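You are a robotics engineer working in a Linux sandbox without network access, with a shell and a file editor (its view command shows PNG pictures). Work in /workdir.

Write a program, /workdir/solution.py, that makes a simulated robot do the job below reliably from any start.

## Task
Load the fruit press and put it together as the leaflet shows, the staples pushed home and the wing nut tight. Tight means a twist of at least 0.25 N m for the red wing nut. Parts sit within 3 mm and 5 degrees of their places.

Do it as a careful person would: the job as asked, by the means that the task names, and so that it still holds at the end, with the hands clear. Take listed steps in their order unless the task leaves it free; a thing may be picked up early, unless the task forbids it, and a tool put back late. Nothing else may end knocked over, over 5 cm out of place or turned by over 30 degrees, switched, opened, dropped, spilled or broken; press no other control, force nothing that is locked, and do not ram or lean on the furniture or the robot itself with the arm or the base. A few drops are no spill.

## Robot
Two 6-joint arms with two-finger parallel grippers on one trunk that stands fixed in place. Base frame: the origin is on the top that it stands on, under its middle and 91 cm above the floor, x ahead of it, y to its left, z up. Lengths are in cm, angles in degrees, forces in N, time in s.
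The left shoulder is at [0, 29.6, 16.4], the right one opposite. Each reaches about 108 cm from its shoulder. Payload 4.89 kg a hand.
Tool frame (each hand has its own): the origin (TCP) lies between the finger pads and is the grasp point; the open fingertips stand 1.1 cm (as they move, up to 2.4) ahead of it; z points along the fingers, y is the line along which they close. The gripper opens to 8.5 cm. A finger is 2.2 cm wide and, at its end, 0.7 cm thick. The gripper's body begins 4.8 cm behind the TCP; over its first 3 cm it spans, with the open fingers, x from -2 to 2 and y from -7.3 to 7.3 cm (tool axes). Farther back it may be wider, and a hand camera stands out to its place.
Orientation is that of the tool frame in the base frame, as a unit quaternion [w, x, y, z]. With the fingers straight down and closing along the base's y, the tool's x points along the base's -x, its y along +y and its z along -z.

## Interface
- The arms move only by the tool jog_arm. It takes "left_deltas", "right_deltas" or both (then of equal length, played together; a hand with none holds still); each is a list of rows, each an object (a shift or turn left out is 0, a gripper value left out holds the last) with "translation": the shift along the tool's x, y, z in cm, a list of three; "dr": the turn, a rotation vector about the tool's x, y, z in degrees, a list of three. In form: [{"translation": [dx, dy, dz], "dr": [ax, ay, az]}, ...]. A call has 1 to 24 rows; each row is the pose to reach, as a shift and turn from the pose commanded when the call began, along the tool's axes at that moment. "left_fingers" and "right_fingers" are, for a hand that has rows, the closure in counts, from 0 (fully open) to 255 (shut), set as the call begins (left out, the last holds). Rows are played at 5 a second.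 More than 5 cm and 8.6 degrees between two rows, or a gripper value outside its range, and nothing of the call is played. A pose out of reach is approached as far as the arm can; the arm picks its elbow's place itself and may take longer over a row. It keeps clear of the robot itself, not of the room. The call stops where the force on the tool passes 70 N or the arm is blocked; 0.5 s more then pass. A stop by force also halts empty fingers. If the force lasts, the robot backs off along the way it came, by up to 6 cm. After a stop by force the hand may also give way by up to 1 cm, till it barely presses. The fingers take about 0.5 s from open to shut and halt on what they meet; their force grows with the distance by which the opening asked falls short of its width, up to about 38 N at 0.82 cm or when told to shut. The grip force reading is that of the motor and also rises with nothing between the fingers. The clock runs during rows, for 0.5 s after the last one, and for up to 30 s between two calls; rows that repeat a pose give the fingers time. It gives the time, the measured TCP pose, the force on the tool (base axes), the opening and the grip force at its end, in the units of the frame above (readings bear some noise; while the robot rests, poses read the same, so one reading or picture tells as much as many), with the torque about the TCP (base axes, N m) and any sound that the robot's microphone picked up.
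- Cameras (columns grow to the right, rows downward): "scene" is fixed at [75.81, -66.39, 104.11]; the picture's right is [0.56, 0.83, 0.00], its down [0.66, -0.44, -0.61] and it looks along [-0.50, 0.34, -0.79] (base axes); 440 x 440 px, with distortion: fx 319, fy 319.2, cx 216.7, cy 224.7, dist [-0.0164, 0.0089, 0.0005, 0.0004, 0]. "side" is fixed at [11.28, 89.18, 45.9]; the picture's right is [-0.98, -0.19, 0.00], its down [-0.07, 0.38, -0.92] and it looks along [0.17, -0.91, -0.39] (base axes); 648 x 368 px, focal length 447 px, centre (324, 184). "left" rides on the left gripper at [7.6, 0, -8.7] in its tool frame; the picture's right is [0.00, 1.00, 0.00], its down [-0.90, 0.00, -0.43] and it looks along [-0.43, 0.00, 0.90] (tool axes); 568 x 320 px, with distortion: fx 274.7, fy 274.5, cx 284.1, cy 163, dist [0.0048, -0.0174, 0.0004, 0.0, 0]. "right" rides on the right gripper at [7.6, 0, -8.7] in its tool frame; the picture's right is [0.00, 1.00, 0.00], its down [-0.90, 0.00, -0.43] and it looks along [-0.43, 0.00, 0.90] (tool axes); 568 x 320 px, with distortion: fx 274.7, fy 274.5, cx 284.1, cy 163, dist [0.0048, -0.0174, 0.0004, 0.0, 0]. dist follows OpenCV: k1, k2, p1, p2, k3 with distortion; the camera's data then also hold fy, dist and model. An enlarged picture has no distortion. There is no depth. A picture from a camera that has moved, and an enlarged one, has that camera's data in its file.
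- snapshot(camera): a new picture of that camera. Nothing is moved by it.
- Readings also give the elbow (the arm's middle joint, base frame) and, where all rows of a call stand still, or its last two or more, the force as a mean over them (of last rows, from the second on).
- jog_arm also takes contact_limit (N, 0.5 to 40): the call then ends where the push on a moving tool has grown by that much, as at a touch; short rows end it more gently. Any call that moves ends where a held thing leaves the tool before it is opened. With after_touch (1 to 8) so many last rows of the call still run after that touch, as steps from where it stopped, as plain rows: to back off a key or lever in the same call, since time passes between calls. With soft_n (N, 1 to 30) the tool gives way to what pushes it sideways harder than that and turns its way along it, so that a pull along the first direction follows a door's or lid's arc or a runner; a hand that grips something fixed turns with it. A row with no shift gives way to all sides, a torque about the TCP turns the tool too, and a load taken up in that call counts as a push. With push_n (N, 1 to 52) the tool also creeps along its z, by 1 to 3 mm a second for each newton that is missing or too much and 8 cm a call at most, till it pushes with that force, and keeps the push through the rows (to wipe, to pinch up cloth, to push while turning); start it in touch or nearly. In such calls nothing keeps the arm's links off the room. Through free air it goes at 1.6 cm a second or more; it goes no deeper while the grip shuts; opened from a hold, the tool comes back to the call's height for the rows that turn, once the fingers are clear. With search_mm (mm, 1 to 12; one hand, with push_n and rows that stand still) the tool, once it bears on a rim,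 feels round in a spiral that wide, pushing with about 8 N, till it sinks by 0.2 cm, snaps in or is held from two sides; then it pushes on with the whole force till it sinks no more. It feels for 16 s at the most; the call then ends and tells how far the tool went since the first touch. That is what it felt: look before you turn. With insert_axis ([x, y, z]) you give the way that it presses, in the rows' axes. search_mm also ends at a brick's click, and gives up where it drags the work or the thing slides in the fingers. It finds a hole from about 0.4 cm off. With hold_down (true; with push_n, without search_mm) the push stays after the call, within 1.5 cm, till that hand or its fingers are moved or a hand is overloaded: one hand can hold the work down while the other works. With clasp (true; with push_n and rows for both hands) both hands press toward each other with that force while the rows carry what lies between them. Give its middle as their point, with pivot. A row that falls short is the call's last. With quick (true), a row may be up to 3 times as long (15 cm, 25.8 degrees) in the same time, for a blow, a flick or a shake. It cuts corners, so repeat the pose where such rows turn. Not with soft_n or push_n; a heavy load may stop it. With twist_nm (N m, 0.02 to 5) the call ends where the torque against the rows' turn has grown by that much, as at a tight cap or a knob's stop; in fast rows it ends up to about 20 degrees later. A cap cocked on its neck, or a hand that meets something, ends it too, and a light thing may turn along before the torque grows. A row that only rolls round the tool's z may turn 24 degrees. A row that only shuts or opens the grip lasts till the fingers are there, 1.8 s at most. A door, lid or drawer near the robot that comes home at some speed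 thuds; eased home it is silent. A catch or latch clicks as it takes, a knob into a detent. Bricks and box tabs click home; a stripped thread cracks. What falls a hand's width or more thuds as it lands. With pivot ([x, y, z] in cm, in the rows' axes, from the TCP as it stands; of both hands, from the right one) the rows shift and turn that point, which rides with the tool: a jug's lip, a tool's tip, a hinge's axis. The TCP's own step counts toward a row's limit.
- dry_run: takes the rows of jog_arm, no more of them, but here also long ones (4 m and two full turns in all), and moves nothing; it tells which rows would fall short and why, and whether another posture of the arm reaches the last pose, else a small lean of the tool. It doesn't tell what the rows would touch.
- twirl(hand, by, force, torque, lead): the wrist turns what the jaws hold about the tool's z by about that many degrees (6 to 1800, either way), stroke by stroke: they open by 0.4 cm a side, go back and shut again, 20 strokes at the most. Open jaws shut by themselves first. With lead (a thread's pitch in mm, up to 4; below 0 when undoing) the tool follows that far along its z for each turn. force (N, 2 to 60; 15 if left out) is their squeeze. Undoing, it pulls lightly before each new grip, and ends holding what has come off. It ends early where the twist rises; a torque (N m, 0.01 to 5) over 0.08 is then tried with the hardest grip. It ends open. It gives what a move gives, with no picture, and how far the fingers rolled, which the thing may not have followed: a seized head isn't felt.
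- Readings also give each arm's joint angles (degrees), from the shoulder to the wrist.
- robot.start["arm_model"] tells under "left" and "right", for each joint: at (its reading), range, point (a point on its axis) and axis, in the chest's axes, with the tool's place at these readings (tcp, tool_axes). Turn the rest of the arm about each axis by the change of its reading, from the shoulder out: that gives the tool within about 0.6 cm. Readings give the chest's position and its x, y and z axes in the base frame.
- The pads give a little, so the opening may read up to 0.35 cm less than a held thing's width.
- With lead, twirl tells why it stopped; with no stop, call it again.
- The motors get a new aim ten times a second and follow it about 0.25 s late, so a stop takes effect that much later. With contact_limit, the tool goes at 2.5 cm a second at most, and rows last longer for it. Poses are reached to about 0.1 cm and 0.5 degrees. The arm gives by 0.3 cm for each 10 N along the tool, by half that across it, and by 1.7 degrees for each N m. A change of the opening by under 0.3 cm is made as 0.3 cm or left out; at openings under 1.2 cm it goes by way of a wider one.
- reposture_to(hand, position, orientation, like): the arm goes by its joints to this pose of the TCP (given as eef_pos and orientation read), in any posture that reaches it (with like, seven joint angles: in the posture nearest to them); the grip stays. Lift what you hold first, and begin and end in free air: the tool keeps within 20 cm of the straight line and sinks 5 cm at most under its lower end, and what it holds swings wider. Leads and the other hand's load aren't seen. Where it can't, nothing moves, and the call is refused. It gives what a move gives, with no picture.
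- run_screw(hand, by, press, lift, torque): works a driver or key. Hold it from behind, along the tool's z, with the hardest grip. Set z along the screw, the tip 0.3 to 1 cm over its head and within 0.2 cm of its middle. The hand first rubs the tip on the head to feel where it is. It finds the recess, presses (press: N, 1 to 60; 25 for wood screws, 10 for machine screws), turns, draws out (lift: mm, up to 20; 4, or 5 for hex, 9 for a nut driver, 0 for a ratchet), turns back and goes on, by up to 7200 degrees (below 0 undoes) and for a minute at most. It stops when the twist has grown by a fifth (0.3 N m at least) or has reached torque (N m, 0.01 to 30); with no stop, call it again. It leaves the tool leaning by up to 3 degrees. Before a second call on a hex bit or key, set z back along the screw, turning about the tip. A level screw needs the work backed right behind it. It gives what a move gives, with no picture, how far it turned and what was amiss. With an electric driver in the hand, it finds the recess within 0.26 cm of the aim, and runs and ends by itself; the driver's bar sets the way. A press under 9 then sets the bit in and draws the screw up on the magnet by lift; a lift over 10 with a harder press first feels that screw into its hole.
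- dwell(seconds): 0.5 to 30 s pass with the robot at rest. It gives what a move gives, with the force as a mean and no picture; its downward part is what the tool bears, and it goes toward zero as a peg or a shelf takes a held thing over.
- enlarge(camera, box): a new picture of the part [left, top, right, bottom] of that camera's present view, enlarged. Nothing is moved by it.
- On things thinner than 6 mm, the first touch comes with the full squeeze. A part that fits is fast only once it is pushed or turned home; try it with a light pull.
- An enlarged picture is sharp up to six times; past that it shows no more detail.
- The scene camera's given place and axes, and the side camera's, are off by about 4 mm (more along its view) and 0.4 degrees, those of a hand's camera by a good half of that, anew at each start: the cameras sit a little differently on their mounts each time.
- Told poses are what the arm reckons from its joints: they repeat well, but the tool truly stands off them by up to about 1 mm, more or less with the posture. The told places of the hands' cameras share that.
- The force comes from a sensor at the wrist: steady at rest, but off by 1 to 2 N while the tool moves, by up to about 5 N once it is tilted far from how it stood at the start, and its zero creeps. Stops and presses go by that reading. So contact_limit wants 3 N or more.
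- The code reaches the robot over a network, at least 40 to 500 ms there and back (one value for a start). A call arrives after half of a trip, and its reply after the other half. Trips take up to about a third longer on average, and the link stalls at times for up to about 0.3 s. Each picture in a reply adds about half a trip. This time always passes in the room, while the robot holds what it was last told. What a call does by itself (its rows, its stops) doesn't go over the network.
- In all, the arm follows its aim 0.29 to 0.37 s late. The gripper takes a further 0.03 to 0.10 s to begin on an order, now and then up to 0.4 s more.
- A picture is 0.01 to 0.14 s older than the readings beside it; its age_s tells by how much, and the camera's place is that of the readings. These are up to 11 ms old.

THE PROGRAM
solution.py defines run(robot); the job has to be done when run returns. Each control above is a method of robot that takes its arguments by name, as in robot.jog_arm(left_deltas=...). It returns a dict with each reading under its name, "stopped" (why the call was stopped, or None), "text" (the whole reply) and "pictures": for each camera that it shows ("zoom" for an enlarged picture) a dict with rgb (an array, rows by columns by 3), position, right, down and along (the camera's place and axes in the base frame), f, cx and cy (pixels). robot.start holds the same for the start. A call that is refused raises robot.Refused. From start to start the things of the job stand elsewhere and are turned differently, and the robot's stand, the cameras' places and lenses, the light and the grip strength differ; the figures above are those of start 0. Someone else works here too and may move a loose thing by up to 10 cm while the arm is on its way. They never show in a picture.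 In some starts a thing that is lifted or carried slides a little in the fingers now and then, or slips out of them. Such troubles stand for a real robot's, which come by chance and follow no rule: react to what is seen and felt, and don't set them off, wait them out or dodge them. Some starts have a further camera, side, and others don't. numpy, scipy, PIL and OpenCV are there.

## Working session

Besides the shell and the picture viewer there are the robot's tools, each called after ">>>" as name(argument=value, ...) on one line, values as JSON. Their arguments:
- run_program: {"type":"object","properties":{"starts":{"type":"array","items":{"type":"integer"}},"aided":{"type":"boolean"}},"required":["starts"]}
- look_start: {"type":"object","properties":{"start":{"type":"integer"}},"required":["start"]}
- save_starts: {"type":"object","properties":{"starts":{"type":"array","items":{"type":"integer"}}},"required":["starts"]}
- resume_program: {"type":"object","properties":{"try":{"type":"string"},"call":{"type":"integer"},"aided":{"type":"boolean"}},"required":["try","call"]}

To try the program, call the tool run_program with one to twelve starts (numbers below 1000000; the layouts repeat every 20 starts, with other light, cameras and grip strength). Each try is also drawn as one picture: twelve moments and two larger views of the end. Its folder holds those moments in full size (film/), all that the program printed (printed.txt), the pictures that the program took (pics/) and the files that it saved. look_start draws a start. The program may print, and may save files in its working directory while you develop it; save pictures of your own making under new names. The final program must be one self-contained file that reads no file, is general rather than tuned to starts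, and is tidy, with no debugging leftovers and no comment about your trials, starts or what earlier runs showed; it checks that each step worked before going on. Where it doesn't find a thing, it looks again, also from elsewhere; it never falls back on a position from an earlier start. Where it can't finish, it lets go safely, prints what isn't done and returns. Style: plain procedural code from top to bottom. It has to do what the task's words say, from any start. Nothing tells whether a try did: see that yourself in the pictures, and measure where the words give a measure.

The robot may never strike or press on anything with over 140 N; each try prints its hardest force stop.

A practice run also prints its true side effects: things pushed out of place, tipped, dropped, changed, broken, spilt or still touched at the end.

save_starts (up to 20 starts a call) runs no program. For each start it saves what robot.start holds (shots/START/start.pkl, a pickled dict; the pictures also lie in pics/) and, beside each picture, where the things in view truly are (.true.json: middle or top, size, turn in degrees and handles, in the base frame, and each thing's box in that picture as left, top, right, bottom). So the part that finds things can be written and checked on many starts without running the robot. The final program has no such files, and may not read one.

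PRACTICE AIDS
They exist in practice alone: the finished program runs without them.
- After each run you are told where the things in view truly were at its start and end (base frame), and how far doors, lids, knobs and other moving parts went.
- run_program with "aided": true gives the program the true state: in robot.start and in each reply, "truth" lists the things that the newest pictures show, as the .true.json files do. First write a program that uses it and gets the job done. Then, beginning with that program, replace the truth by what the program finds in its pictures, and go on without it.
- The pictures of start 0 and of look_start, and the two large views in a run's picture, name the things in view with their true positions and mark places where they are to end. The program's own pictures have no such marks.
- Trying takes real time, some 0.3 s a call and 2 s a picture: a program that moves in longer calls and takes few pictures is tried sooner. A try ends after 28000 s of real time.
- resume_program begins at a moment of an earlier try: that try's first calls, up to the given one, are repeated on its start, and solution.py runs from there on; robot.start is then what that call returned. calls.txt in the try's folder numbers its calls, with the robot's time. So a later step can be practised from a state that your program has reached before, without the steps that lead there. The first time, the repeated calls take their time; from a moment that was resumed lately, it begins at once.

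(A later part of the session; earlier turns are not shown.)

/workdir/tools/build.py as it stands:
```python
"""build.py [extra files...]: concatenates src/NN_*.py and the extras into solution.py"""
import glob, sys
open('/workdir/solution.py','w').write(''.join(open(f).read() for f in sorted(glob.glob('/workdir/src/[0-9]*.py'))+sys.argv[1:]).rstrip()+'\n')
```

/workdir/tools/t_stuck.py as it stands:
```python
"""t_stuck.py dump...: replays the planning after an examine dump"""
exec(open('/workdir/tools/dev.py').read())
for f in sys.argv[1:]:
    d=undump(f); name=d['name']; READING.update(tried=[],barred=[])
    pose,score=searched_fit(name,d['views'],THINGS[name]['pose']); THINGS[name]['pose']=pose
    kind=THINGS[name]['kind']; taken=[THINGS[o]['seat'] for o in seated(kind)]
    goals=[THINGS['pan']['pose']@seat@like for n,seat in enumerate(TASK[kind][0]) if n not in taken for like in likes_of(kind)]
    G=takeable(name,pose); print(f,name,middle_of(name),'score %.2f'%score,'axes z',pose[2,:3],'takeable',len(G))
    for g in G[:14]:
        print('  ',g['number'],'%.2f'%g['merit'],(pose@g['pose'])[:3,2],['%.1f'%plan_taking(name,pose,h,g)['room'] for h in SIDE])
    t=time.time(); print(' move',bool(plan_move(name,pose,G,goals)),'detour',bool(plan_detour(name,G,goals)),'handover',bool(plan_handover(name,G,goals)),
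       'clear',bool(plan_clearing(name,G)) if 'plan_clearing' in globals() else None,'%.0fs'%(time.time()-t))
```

```bash
cd /workdir; python3 - <<'E'
import cv2,glob,numpy as np
fs=[glob.glob('runs/025_start107/d1014_ex*')[0],glob.glob('runs/025_start114/d202_ex*')[0],glob.glob('runs/025_start118/d885_ex*')[0]]
cv2.imwrite('v/a.png',np.vstack([cv2.imread(f) for f in fs]))
E
python3 tools/t_stuck.py runs/025_start107/f1014_examine.pkl runs/025_start114/f202_examine.pkl runs/025_start118/f885_examine.pkl; grep -E "DROP|fall " runs/025_start{105,107,114,118}/log.txt | sed -E 's/ +/ /g; s/runs.025_//; s/.log.txt//' | cut -c1-150
```

```text
runs/025_start107/f1014_examine.pkl washer [33.88 -8.3  10.49] score 0.75 axes z [ 0.41 -0.09  0.91] takeable 0
 move False detour False handover False clear False 0s
runs/025_start114/f202_examine.pkl bag 1 [ 36.39 -15.19   3.18] score 0.74 axes z [0.01 0.96 0.28] takeable 0
 move False detour False handover False clear False 0s
runs/025_start118/f885_examine.pkl moon 2 [38.17  5.33 11.17] score 0.43 axes z [ 0.01 -0.06 -1.  ] takeable 0
 move False detour False handover False clear False 0s
start105:[136 333s] DROP bag 2 [ 50.08 -30.05 15.89]
start105:[139 338s] fall bag 2 [ 50.07 -30.05 6.49] yaw 99.4 tilt 22.9 | err [-8.23 -3.75 4.09] true yaw 131 tilt 90
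start105:[330 704s] DROP half 2 [32.51 35.21 24.03]
start105:[333 709s] fall half 2 [32.51 35.22 5.22] yaw -85.2 tilt 0.4 | err [-0.29 -0.18 -0.28] true yaw -93 tilt 0
start105:[554 1140s] fall moon 1 [ 31.69 -15.72 2.45] yaw -17.0 tilt 0.1 | err [ 1.19 0.18 -0.15] true yaw -18 tilt 0
start105:[643 1330s] DROP moon 2 [ 27.06 -42. 17.35]
start105:[646 1335s] fall moon 2 [ 27.06 -42. 2.14] yaw -5.3 tilt 15.1 | err [0.66 1.9 0.74] true yaw -18 tilt 0
start105:[734 1519s] fall moon 1 [ 30.85 -15.65 2.52] yaw -18.6 tilt 0.7 | err [ 1.25 1.55 -0.08] true yaw -35 tilt 0
start105:[1001 2021s] DROP plate [44.26 -5.77 22.28]
start105:[1004 2026s] fall plate [44.26 -5.78 14.88] yaw -34.2 tilt 4.0 | err [-17.04 10.52 13.38] true yaw 163 tilt 180
start107:[82 235s] DROP bag 1 [ 38.54 -36.44 15.55]
start107:[85 240s] fall bag 1 [ 38.53 -36.45 6.55] yaw 105.2 tilt 27.3 | err [-5.97 -0.15 2.35] true yaw 89 tilt 90
start107:[223 536s] DROP bag 1 [ 12.64 -11.3 17.8 ]
start107:[226 541s] fall bag 1 [ 12.64 -11.29 2.78] yaw 122.6 tilt 0.8 | err [1.14 0.41 0.18] true yaw 107 tilt 0
start107:[664 1422s] DROP block 1 [23.02 3.19 23.78]
start107:[667 1427s] fall block 1 [23.01 3.2 6.37] yaw -113.2 tilt 177.4 | err [20.01 -5.8 5.27] true yaw 100 tilt 90
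start107:[941 1994s] DROP washer [ 36.55 -10.17 21.67]
start107:[944 1999s] fall washer [ 36.55 -10.19 12.46] yaw -30.6 tilt 0.3 | err [ 2.75 -1.99 1.96] true yaw -112 tilt 25
start114:[87 217s] DROP bag 1 [ 38.17 -10.05 25.4 ]
start114:[90 221s] fall bag 1 [ 38.17 -10.05 9.39] yaw 19.2 tilt 20.6 | err [1.87 5.05 6.29] true yaw 3 tilt 75
start118:[93 252s] DROP bag 1 [ 49.58 -27.48 17.14]
start118:[96 258s] fall bag 1 [ 49.59 -27.47 3.78] yaw 11.7 tilt 11.5 | err [0.79 0.63 0.18] true yaw 12 tilt 10
start118:[265 618s] fall half 1 [44.6 30.98 5.34] yaw -123.6 tilt 0.6 | err [-10. 2.78 1.94] true yaw -121 tilt 90
start118:[719 1635s] fall moon 2 [ 19.37 -20.74 2.48] yaw 149.2 tilt 0.5 | err [-0.13 -0.34 -0.12] true yaw 153 tilt 0
start118:[807 1848s] DROP moon 2 [37.28 -5.2 23.29]
start118:[810 1853s] fall moon 2 [37.3 -5.19 15.49] yaw -121.1 tilt 5.2 | err [-2.3 -5.19 1.29] true yaw 4 tilt 91
```

View /workdir/v/a.png

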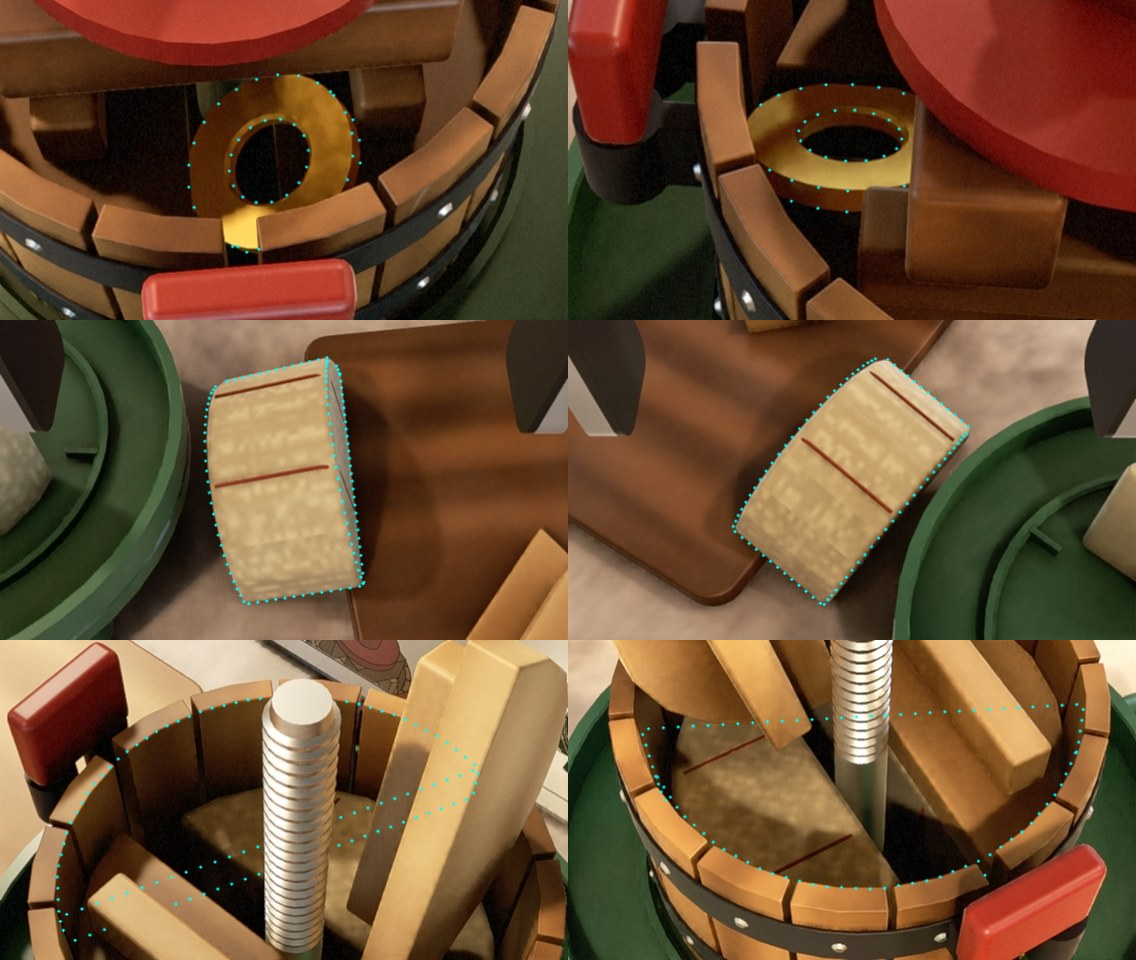

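```bash
cd /workdir && python3 tools/build.py && wc -l solution.py && ls src tools && ls runs | tail -20
```

```text
2138 solution.py
src:
10_geometry.py
20_shapes.py
30_robot.py
40_vision.py
45_finding.py
50_motion.py
55_looking.py
60_planning.py
70_handling.py
80_job.py

tools:
ba.py
build.py
debug.py
dev.py
dims.json
j.py
kin_test.py
lg.sh
lib0.py
lib1.py
measure.py
mk.sh
mkfall.sh
mont.py
names.py
p_dry.py
p_lift.py
show.py
sub.py
t_cover.py
t_fall2.py
t_fallen.py
t_held.py
t_later.py
t_plan.py
t_rel.py
t_rel_sum.py
t_stock.py
t_stuck.py
t_why.py
x_drop.py
x_fall.py
021_start68
021_start90
022_start101
022_start102
022_start103
022_start106
022_start111
022_start115
022_start117
022_start119
023_start101
024_start101
025_start100
025_start104
025_start105
025_start107
025_start109
025_start112
025_start114
025_start118
```

>>> run_program(starts=[120,121,122,123,124,125,126,127], aided=false)

```text
start 120: the program ran to its end; ended at 1557 s after 860 calls; force stops 0; side effects: none; picture: runs/026_start120/film.png
truly, at the start (base frame, cm): fruit press pan middle [37.4, -0.8, 9.5], turned -88.0 degrees; press basket half middle [48.0, 35.0, 5.5], turned -88.0 degrees; basket staple middle [25.4, 31.3, 4.0], turned -93.0 degrees; apple pulp bag middle [36.4, -49.4, 2.6], turned -1.0 degrees; half moon board middle [17.9, -33.1, 2.2], turned -46.0 degrees; pressing block middle [37.9, 41.2, 2.0], turned 111.0 degrees; press basket half middle [34.3, 26.3, 5.5], turned -93.0 degrees; basket staple middle [25.7, 36.3, 4.0], turned -93.0 degrees; apple pulp bag middle [35.1, -20.6, 3.8], turned -112.0 degrees; half moon board middle [17.1, -9.6, 1.4], turned -68.0 degrees; pressing block middle [13.5, 15.1, 1.2], turned -93.0 degrees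; pressure plate middle [23.1, -47.3, 2.0], turned -12.0 degrees; brass thrust washer middle [34.1, -42.0, 2.2], turned -89.0 degrees; red wing nut middle [34.0, -35.2, 2.7], turned 1.0 degrees; fruit press leaflet middle [62.2, -1.5, 13.3], turned -92.0 degrees; dark press board middle [35.5, -31.5, 1.6], turned -89.0 degrees
truly, at the end (base frame, cm): fruit press pan middle [37.4, -0.8, 9.5], turned -88.0 degrees; press basket half middle [35.0, -0.9, 8.3], turned 92.0 degrees; basket staple middle [38.8, -9.0, 11.7], turned 91.0 degrees; apple pulp bag middle [42.0, -0.7, 6.6], turned -88.0 degrees; half moon board middle [35.2, -0.9, 10.6], turned 92.0 degrees; pressing block middle [38.5, 1.6, 13.2], turned 92.0 degrees; press basket half middle [42.2, -0.7, 8.3], turned -89.0 degrees; basket staple middle [38.5, 7.4, 11.7], turned 92.0 degrees; apple pulp bag middle [35.2, -0.9, 6.6], turned 91.0 degrees; half moon board middle [42.0, -0.6, 10.6], turned -88.0 degrees; pressing block middle [38.8, -3.1, 13.2], turned 93.0 degrees; pressure plate middle [38.6, -0.8, 15.6], turned -105.0 degrees; brass thrust washer middle [38.7, -0.7, 17.0], turned -30.0 degrees; red wing nut middle [38.6, -0.8, 18.7], turned -59.0 degrees
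truly, parts that move: island near top drawer slides from 0 (shut) to 482 (open) mm: 0 at the start, 0 to 0 on the way, 0 at the end
the fingers did not close on the bag 2 as they should
the press is put together

start 121: the program ran to its end; ended at 1535 s after 782 calls; force stops 0; side effects: none; picture: runs/026_start121/film.png
truly, at the start (base frame, cm): fruit press pan middle [37.7, 0.3, 9.5], turned -89.0 degrees; press basket half middle [51.5, 34.4, 5.1], turned -123.0 degrees; basket staple middle [25.4, 34.9, 4.0], turned -92.0 degrees; apple pulp bag middle [15.7, -8.5, 2.6], turned 50.0 degrees; half moon board middle [42.8, -19.6, 2.6], turned -154.0 degrees; pressing block middle [46.9, 18.7, 2.4], turned -10.0 degrees; press basket half middle [34.4, 30.1, 5.5], turned -92.0 degrees; basket staple middle [25.6, 39.9, 4.0], turned -92.0 degrees; apple pulp bag middle [38.9, -49.9, 2.6], turned 179.0 degrees; half moon board middle [14.3, -25.0, 1.4], turned -87.0 degrees; pressing block middle [22.9, 19.4, 2.4], turned 34.0 degrees; pressure plate middle [21.8, -41.3, 2.4], turned 179.0 degrees; brass thrust washer middle [33.0, -41.9, 2.2], turned -92.0 degrees; red wing nut middle [33.3, -35.1, 2.7], turned -2.0 degrees; beech press board middle [35.2, 30.0, 1.9], turned -92.0 degrees
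truly, at the end (base frame, cm): fruit press pan middle [37.7, 0.3, 9.5], turned -89.0 degrees; press basket half middle [35.4, 0.2, 8.3], turned 90.0 degrees; basket staple middle [39.1, -7.9, 11.7], turned -89.0 degrees; apple pulp bag middle [35.6, 0.2, 6.6], turned 91.0 degrees; half moon board middle [35.6, 0.3, 10.6], turned 91.0 degrees; pressing block middle [39.0, -2.0, 13.2], turned 91.0 degrees; press basket half middle [42.6, 0.3, 8.3], turned -90.0 degrees; basket staple middle [38.9, 8.4, 11.7], turned -88.0 degrees; half moon board middle [42.5, 0.4, 10.6], turned -89.0 degrees; pressing block middle [38.8, 2.6, 13.2], turned 91.0 degrees; pressure plate middle [38.9, 0.4, 15.6], turned -64.0 degrees; brass thrust washer middle [39.0, 0.3, 17.0], turned 55.0 degrees; red wing nut middle [39.0, 0.3, 18.7], turned 2.0 degrees
truly, parts that move: island near top drawer slides from 0 (shut) to 482 (open) mm: 0 at the start, 0 to 0 on the way, 0 at the end
the press is put together

start 122: the program ran to its end; ended at 1775 s after 903 calls; force stops 0; side effects: none; picture: runs/026_start122/film.png
truly, at the start (base frame, cm): fruit press pan middle [37.7, 2.1, 9.5], turned -92.0 degrees; press basket half middle [46.2, 43.7, 5.5], turned 98.0 degrees; basket staple middle [24.4, 39.9, 4.0], turned -88.0 degrees; apple pulp bag middle [52.6, -24.2, 3.4], turned -1.0 degrees; half moon board middle [16.8, -6.4, 1.4], turned 108.0 degrees; pressing block middle [23.3, 51.5, 2.0], turned 28.0 degrees; press basket half middle [33.6, 35.7, 5.5], turned -88.0 degrees; basket staple middle [24.3, 44.9, 4.0], turned -88.0 degrees; apple pulp bag middle [16.3, -33.7, 2.6], turned 77.0 degrees; half moon board middle [36.4, -19.0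, 2.6], turned -101.0 degrees; pressing block middle [18.3, 16.4, 1.2], turned -179.0 degrees; pressure plate middle [46.6, -33.3, 2.4], turned -166.0 degrees; brass thrust washer middle [33.5, -36.9, 2.2], turned -90.0 degrees; red wing nut middle [33.5, -30.1, 2.7], turned 0.0 degrees; fruit press leaflet middle [62.0, 3.9, 13.3], turned -90.0 degrees; dark press board middle [35.0, -26.5, 1.6], turned -90.0 degrees
truly, at the end (base frame, cm): fruit press pan middle [37.7, 2.1, 9.5], turned -92.0 degrees; press basket half middle [42.5, 2.0, 8.3], turned -92.0 degrees; basket staple middle [39.2, 10.2, 11.7], turned -92.0 degrees; apple pulp bag middle [35.6, 2.2, 6.6], turned 88.0 degrees; half moon board middle [35.5, 2.2, 10.6], turned 88.0 degrees; pressing block middle [39.0, 4.4, 13.2], turned 88.0 degrees; press basket half middle [35.4, 2.2, 8.3], turned 88.0 degrees; basket staple middle [38.7, -6.0, 11.7], turned -92.0 degrees; apple pulp bag middle [42.3, 2.0, 6.6], turned -90.0 degrees; half moon board middle [42.4, 2.0, 10.6], turned -92.0 degrees; pressing block middle [38.8, -0.2, 13.2], turned 88.0 degrees; pressure plate middle [39.0, 2.1, 15.6], turned 101.0 degrees; brass thrust washer middle [39.0, 2.1, 17.0], turned 56.0 degrees; red wing nut middle [38.9, 2.1, 18.7], turned 26.0 degrees
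truly, parts that move: island near top drawer slides from 0 (shut) to 482 (open) mm: 0 at the start, 0 to 0 on the way, 0 at the end
stopped in row 6 (right hand): the held thing left the tool; the commanded pose is now the measured one
the press is put together

start 123: the program ran to its end; ended at 1604 s after 881 calls; force stops 0; side effects: none; picture: runs/026_start123/film.png
truly, at the start (base frame, cm): fruit press pan middle [37.2, -0.9, 9.5], turned -91.0 degrees; press basket half middle [47.8, 29.2, 5.1], turned -32.0 degrees; basket staple middle [24.0, 32.1, 4.0], turned -90.0 degrees; apple pulp bag middle [35.0, -16.0, 3.5], turned -173.0 degrees; half moon board middle [42.1, -49.7, 1.4], turned -171.0 degrees; pressing block middle [26.7, 45.6, 1.2], turned -57.0 degrees; press basket half middle [33.0, 27.6, 5.5], turned -90.0 degrees; basket staple middle [24.0, 37.1, 4.0], turned -90.0 degrees; apple pulp bag middle [13.8, -2.4, 2.6], turned 7.0 degrees; half moon board middle [12.4, -25.9, 1.4], turned 48.0 degrees; pressing block middle [12.8, 24.0, 1.2], turned -5.0 degrees; pressure plate middle [50.7, -38.7, 2.4], turned 159.0 degrees; brass thrust washer middle [34.3, -41.8, 2.2], turned -90.0 degrees; red wing nut middle [34.3, -35.0, 2.7], turned 0.0 degrees; fruit press leaflet middle [65.9, -1.1, 13.3], turned -90.0 degrees; beech press board middle [33.9, 27.6, 1.9], turned -90.0 degrees
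truly, at the end (base frame, cm): fruit press pan middle [37.2, -0.9, 9.5], turned -91.0 degrees; press basket half middle [34.8, -0.9, 8.3], turned 89.0 degrees; basket staple middle [38.3, -9.0, 11.7], turned -91.0 degrees; apple pulp bag middle [41.8, -1.0, 6.6], turned -91.0 degrees; half moon board middle [35.0, -0.8, 10.6], turned 89.0 degrees; pressing block middle [38.4, 1.4, 13.2], turned -89.0 degrees; press basket half middle [42.0, -1.0, 8.3], turned -91.0 degrees; basket staple middle [38.5, 7.2, 11.7], turned 89.0 degrees; apple pulp bag middle [35.1, -0.8, 6.6], turned 89.0 degrees; half moon board middle [41.9, -0.9, 10.6], turned -91.0 degrees; pressing block middle [38.4, -3.1, 13.2], turned -90.0 degrees; pressure plate middle [38.5, -0.9, 15.6], turned 137.0 degrees; brass thrust washer middle [38.5, -0.9, 17.0], turned 176.0 degrees; red wing nut middle [38.4, -0.9, 18.7], turned -106.0 degrees
truly, parts that move: island near top drawer slides from 0 (shut) to 482 (open) mm: 0 at the start, 0 to 0 on the way, 0 at the end
the press is put together

start 124: the program ran to its end; ended at 1471 s after 824 calls; force stops 0; side effects: none; picture: runs/026_start124/film.png
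truly, at the start (base frame, cm): fruit press pan middle [36.5, -2.3, 9.5], turned -85.0 degrees; press basket half middle [51.9, 35.2, 4.3], turned 126.0 degrees; basket staple middle [23.1, 31.9, 4.0], turned -83.0 degrees; apple pulp bag middle [54.5, -34.3, 2.6], turned 76.0 degrees; half moon board middle [15.0, -7.3, 1.4], turned -47.0 degrees; pressing block middle [15.7, 32.8, 1.9], turned 44.0 degrees; press basket half middle [32.7, 28.5, 5.5], turned -83.0 degrees; basket staple middle [22.5, 36.8, 4.0], turned -83.0 degrees; apple pulp bag middle [32.6, -23.6, 3.8], turned -64.0 degrees; half moon board middle [15.2, -24.2, 2.0], turned 158.0 degrees; pressing block middle [30.7, 45.2, 1.1], turned 103.0 degrees; pressure plate middle [44.4, -20.8, 2.4], turned -84.0 degrees; brass thrust washer middle [32.3, -40.8, 2.2], turned -91.0 degrees; red wing nut middle [32.5, -34.0, 2.7], turned -1.0 degrees; fruit press leaflet middle [64.3, 2.3, 13.3], turned -90.0 degrees; dark press board middle [34.0, -30.4, 1.6], turned -91.0 degrees
truly, at the end (base frame, cm): fruit press pan middle [36.5, -2.3, 9.5], turned -85.0 degrees; press basket half middle [41.4, -1.9, 8.3], turned -86.0 degrees; basket staple middle [37.1, 6.0, 11.7], turned -85.0 degrees; apple pulp bag middle [41.0, -1.9, 6.6], turned -85.0 degrees; half moon board middle [34.3, -2.4, 10.6], turned 94.0 degrees; pressing block middle [37.9, -4.5, 13.2], turned 95.0 degrees; press basket half middle [34.2, -2.4, 8.3], turned 94.0 degrees; basket staple middle [38.4, -10.2, 11.7], turned -86.0 degrees; half moon board middle [41.1, -1.8, 10.6], turned -86.0 degrees; pressing block middle [37.6, 0.1, 13.2], turned -85.0 degrees; pressure plate middle [37.8, -2.1, 15.6], turned -162.0 degrees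; brass thrust washer middle [37.6, -2.1, 17.0], turned 99.0 degrees; red wing nut middle [37.8, -2.2, 18.7], turned -83.0 degrees
truly, parts that move: island near top drawer slides from 0 (shut) to 482 (open) mm: 0 at the start, 0 to 0 on the way, 0 at the end
the block 1 lies on another side than it seemed
the press is put together

start 125: the program ran to its end; ended at 1564 s after 813 calls; force stops 0; side effects: none; picture: runs/026_start125/film.png
truly, at the start (base frame, cm): fruit press pan middle [36.3, 3.9, 9.5], turned -82.0 degrees; press basket half middle [50.7, 42.3, 5.1], turned -9.0 degrees; basket staple middle [22.8, 38.6, 4.0], turned -84.0 degrees; apple pulp bag middle [43.0, -43.4, 2.6], turned -7.0 degrees; half moon board middle [31.7, -15.8, 2.6], turned -17.0 degrees; pressing block middle [45.6, 29.2, 2.4], turned -20.0 degrees; press basket half middle [32.3, 35.1, 5.5], turned -84.0 degrees; basket staple middle [22.3, 43.6, 4.0], turned -84.0 degrees; apple pulp bag middle [13.6, -28.4, 3.0], turned 128.0 degrees; half moon board middle [19.9, -41.1, 2.0], turned -6.0 degrees; pressing block middle [15.9, 5.8, 1.2], turned -146.0 degrees; pressure plate middle [48.9, -30.3, 2.2], turned 101.0 degrees; brass thrust washer middle [31.8, -35.5, 2.2], turned -90.0 degrees; red wing nut middle [31.8, -28.7, 2.7], turned 0.0 degrees; fruit press leaflet middle [63.2, 3.5, 13.3], turned -88.0 degrees; dark press board middle [33.4, -25.1, 1.6], turned -90.0 degrees
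truly, at the end (base frame, cm): fruit press pan middle [36.3, 3.9, 9.5], turned -83.0 degrees; press basket half middle [34.0, 3.6, 8.3], turned 97.0 degrees; basket staple middle [38.7, -4.0, 11.7], turned -83.0 degrees; apple pulp bag middle [40.9, 4.5, 6.6], turned -82.0 degrees; half moon board middle [41.1, 4.6, 10.6], turned -82.0 degrees; pressing block middle [37.9, 1.8, 13.2], turned -82.0 degrees; press basket half middle [41.2, 4.5, 8.3], turned -83.0 degrees; basket staple middle [36.6, 12.1, 11.7], turned -83.0 degrees; apple pulp bag middle [34.3, 3.6, 6.6], turned 98.0 degrees; half moon board middle [34.2, 3.7, 10.6], turned 98.0 degrees; pressing block middle [37.2, 6.4, 13.2], turned 98.0 degrees; pressure plate middle [37.5, 4.0, 15.6], turned 170.0 degrees; brass thrust washer middle [37.5, 4.1, 17.0], turned 124.0 degrees; red wing nut middle [37.6, 4.1, 18.7], turned -56.0 degrees
the press is put together

start 126: the program ran to its end; ended at 1721 s after 925 calls; force stops 0; side effects: none; picture: runs/026_start126/film.png
truly, at the start (base frame, cm): fruit press pan middle [30.0, 3.5, 9.5], turned -90.0 degrees; press basket half middle [45.6, 40.4, 5.2], turned 143.0 degrees; basket staple middle [20.1, 39.1, 4.0], turned -86.0 degrees; apple pulp bag middle [41.1, -15.0, 3.8], turned 59.0 degrees; half moon board middle [19.8, -18.3, 2.6], turned 176.0 degrees; pressing block middle [26.5, 50.5, 1.2], turned 104.0 degrees; press basket half middle [29.4, 35.2, 5.5], turned -86.0 degrees; basket staple middle [19.7, 44.1, 4.0], turned -86.0 degrees; apple pulp bag middle [31.9, -19.5, 3.8], turned -90.0 degrees; half moon board middle [9.1, -29.1, 1.4], turned -176.0 degrees; pressing block middle [40.7, 22.6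, 2.4], turned -165.0 degrees; pressure plate middle [48.6, -30.8, 1.8], turned 59.0 degrees; brass thrust washer middle [28.5, -36.9, 2.2], turned -90.0 degrees; red wing nut middle [28.5, -30.1, 2.7], turned 0.0 degrees
truly, at the end (base frame, cm): fruit press pan middle [30.0, 3.5, 9.5], turned -90.0 degrees; press basket half middle [27.6, 3.6, 8.3], turned 90.0 degrees; basket staple middle [31.2, 11.7, 11.7], turned -90.0 degrees; apple pulp bag middle [34.6, 3.5, 6.6], turned -90.0 degrees; half moon board middle [27.7, 3.6, 10.6], turned 90.0 degrees; pressing block middle [31.2, 1.2, 13.2], turned 90.0 degrees; press basket half middle [34.8, 3.5, 8.3], turned -90.0 degrees; basket staple middle [31.2, -4.6, 11.7], turned -90.0 degrees; apple pulp bag middle [27.8, 3.5, 6.6], turned 90.0 degrees; half moon board middle [34.6, 3.6, 10.6], turned -89.0 degrees; pressing block middle [31.2, 5.9, 13.2], turned 90.0 degrees; pressure plate middle [31.1, 3.5, 15.6], turned 60.0 degrees; brass thrust washer middle [31.2, 3.5, 17.0], turned 179.0 degrees; red wing nut middle [31.2, 3.5, 18.7], turned -57.0 degrees
the half 2 has been moved
the left hand was stopped lifting the block 1
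the press is put together

start 127: the program ran to its end; ended at 1413 s after 801 calls; force stops 0; side effects: none; picture: runs/026_start127/film.png
truly, at the start (base frame, cm): fruit press pan middle [32.3, -3.6, 9.5], turned -95.0 degrees; press basket half middle [47.9, 28.5, 5.5], turned 90.0 degrees; basket staple middle [25.4, 31.6, 4.0], turned -88.0 degrees; apple pulp bag middle [12.6, -11.2, 2.6], turned 123.0 degrees; half moon board middle [44.1, -26.4, 2.6], turned 76.0 degrees; pressing block middle [16.0, 12.6, 1.2], turned 9.0 degrees; press basket half middle [34.6, 27.4, 5.5], turned -88.0 degrees; basket staple middle [25.2, 36.6, 4.0], turned -88.0 degrees; apple pulp bag middle [26.8, -48.8, 2.6], turned 6.0 degrees; half moon board middle [13.7, -26.9, 1.4], turned 174.0 degrees; pressing block middle [18.5, 26.3, 2.0], turned -67.0 degrees; pressure plate middle [45.5, -46.7, 2.1], turned 142.0 degrees; brass thrust washer middle [33.5, -41.9, 2.2], turned -90.0 degrees; red wing nut middle [33.5, -35.1, 2.7], turned 0.0 degrees; fruit press leaflet middle [64.0, -3.3, 13.3], turned -91.0 degrees; dark press board middle [35.0, -31.5, 1.6], turned -90.0 degrees
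truly, at the end (base frame, cm): fruit press pan middle [32.3, -3.6, 9.5], turned -95.0 degrees; press basket half middle [37.0, -4.1, 8.3], turned -94.0 degrees; basket staple middle [34.0, 4.4, 11.7], turned -95.0 degrees; apple pulp bag middle [30.1, -3.4, 6.6], turned 85.0 degrees; half moon board middle [36.9, -4.1, 10.6], turned -95.0 degrees; pressing block middle [33.2, -6.2, 13.2], turned -94.0 degrees; press basket half middle [29.7, -3.5, 8.3], turned 85.0 degrees; basket staple middle [32.8, -11.9, 11.7], turned 87.0 degrees; apple pulp bag middle [36.9, -4.0, 6.6], turned -94.0 degrees; half moon board middle [30.0, -3.6, 10.6], turned 85.0 degrees; pressing block middle [33.6, -1.5, 13.2], turned 86.0 degrees; pressure plate middle [33.5, -3.7, 15.6], turned 73.0 degrees; brass thrust washer middle [33.4, -3.8, 17.0], turned 58.0 degrees; red wing nut middle [33.5, -3.7, 18.7], turned -34.0 degrees
the press is put together
```

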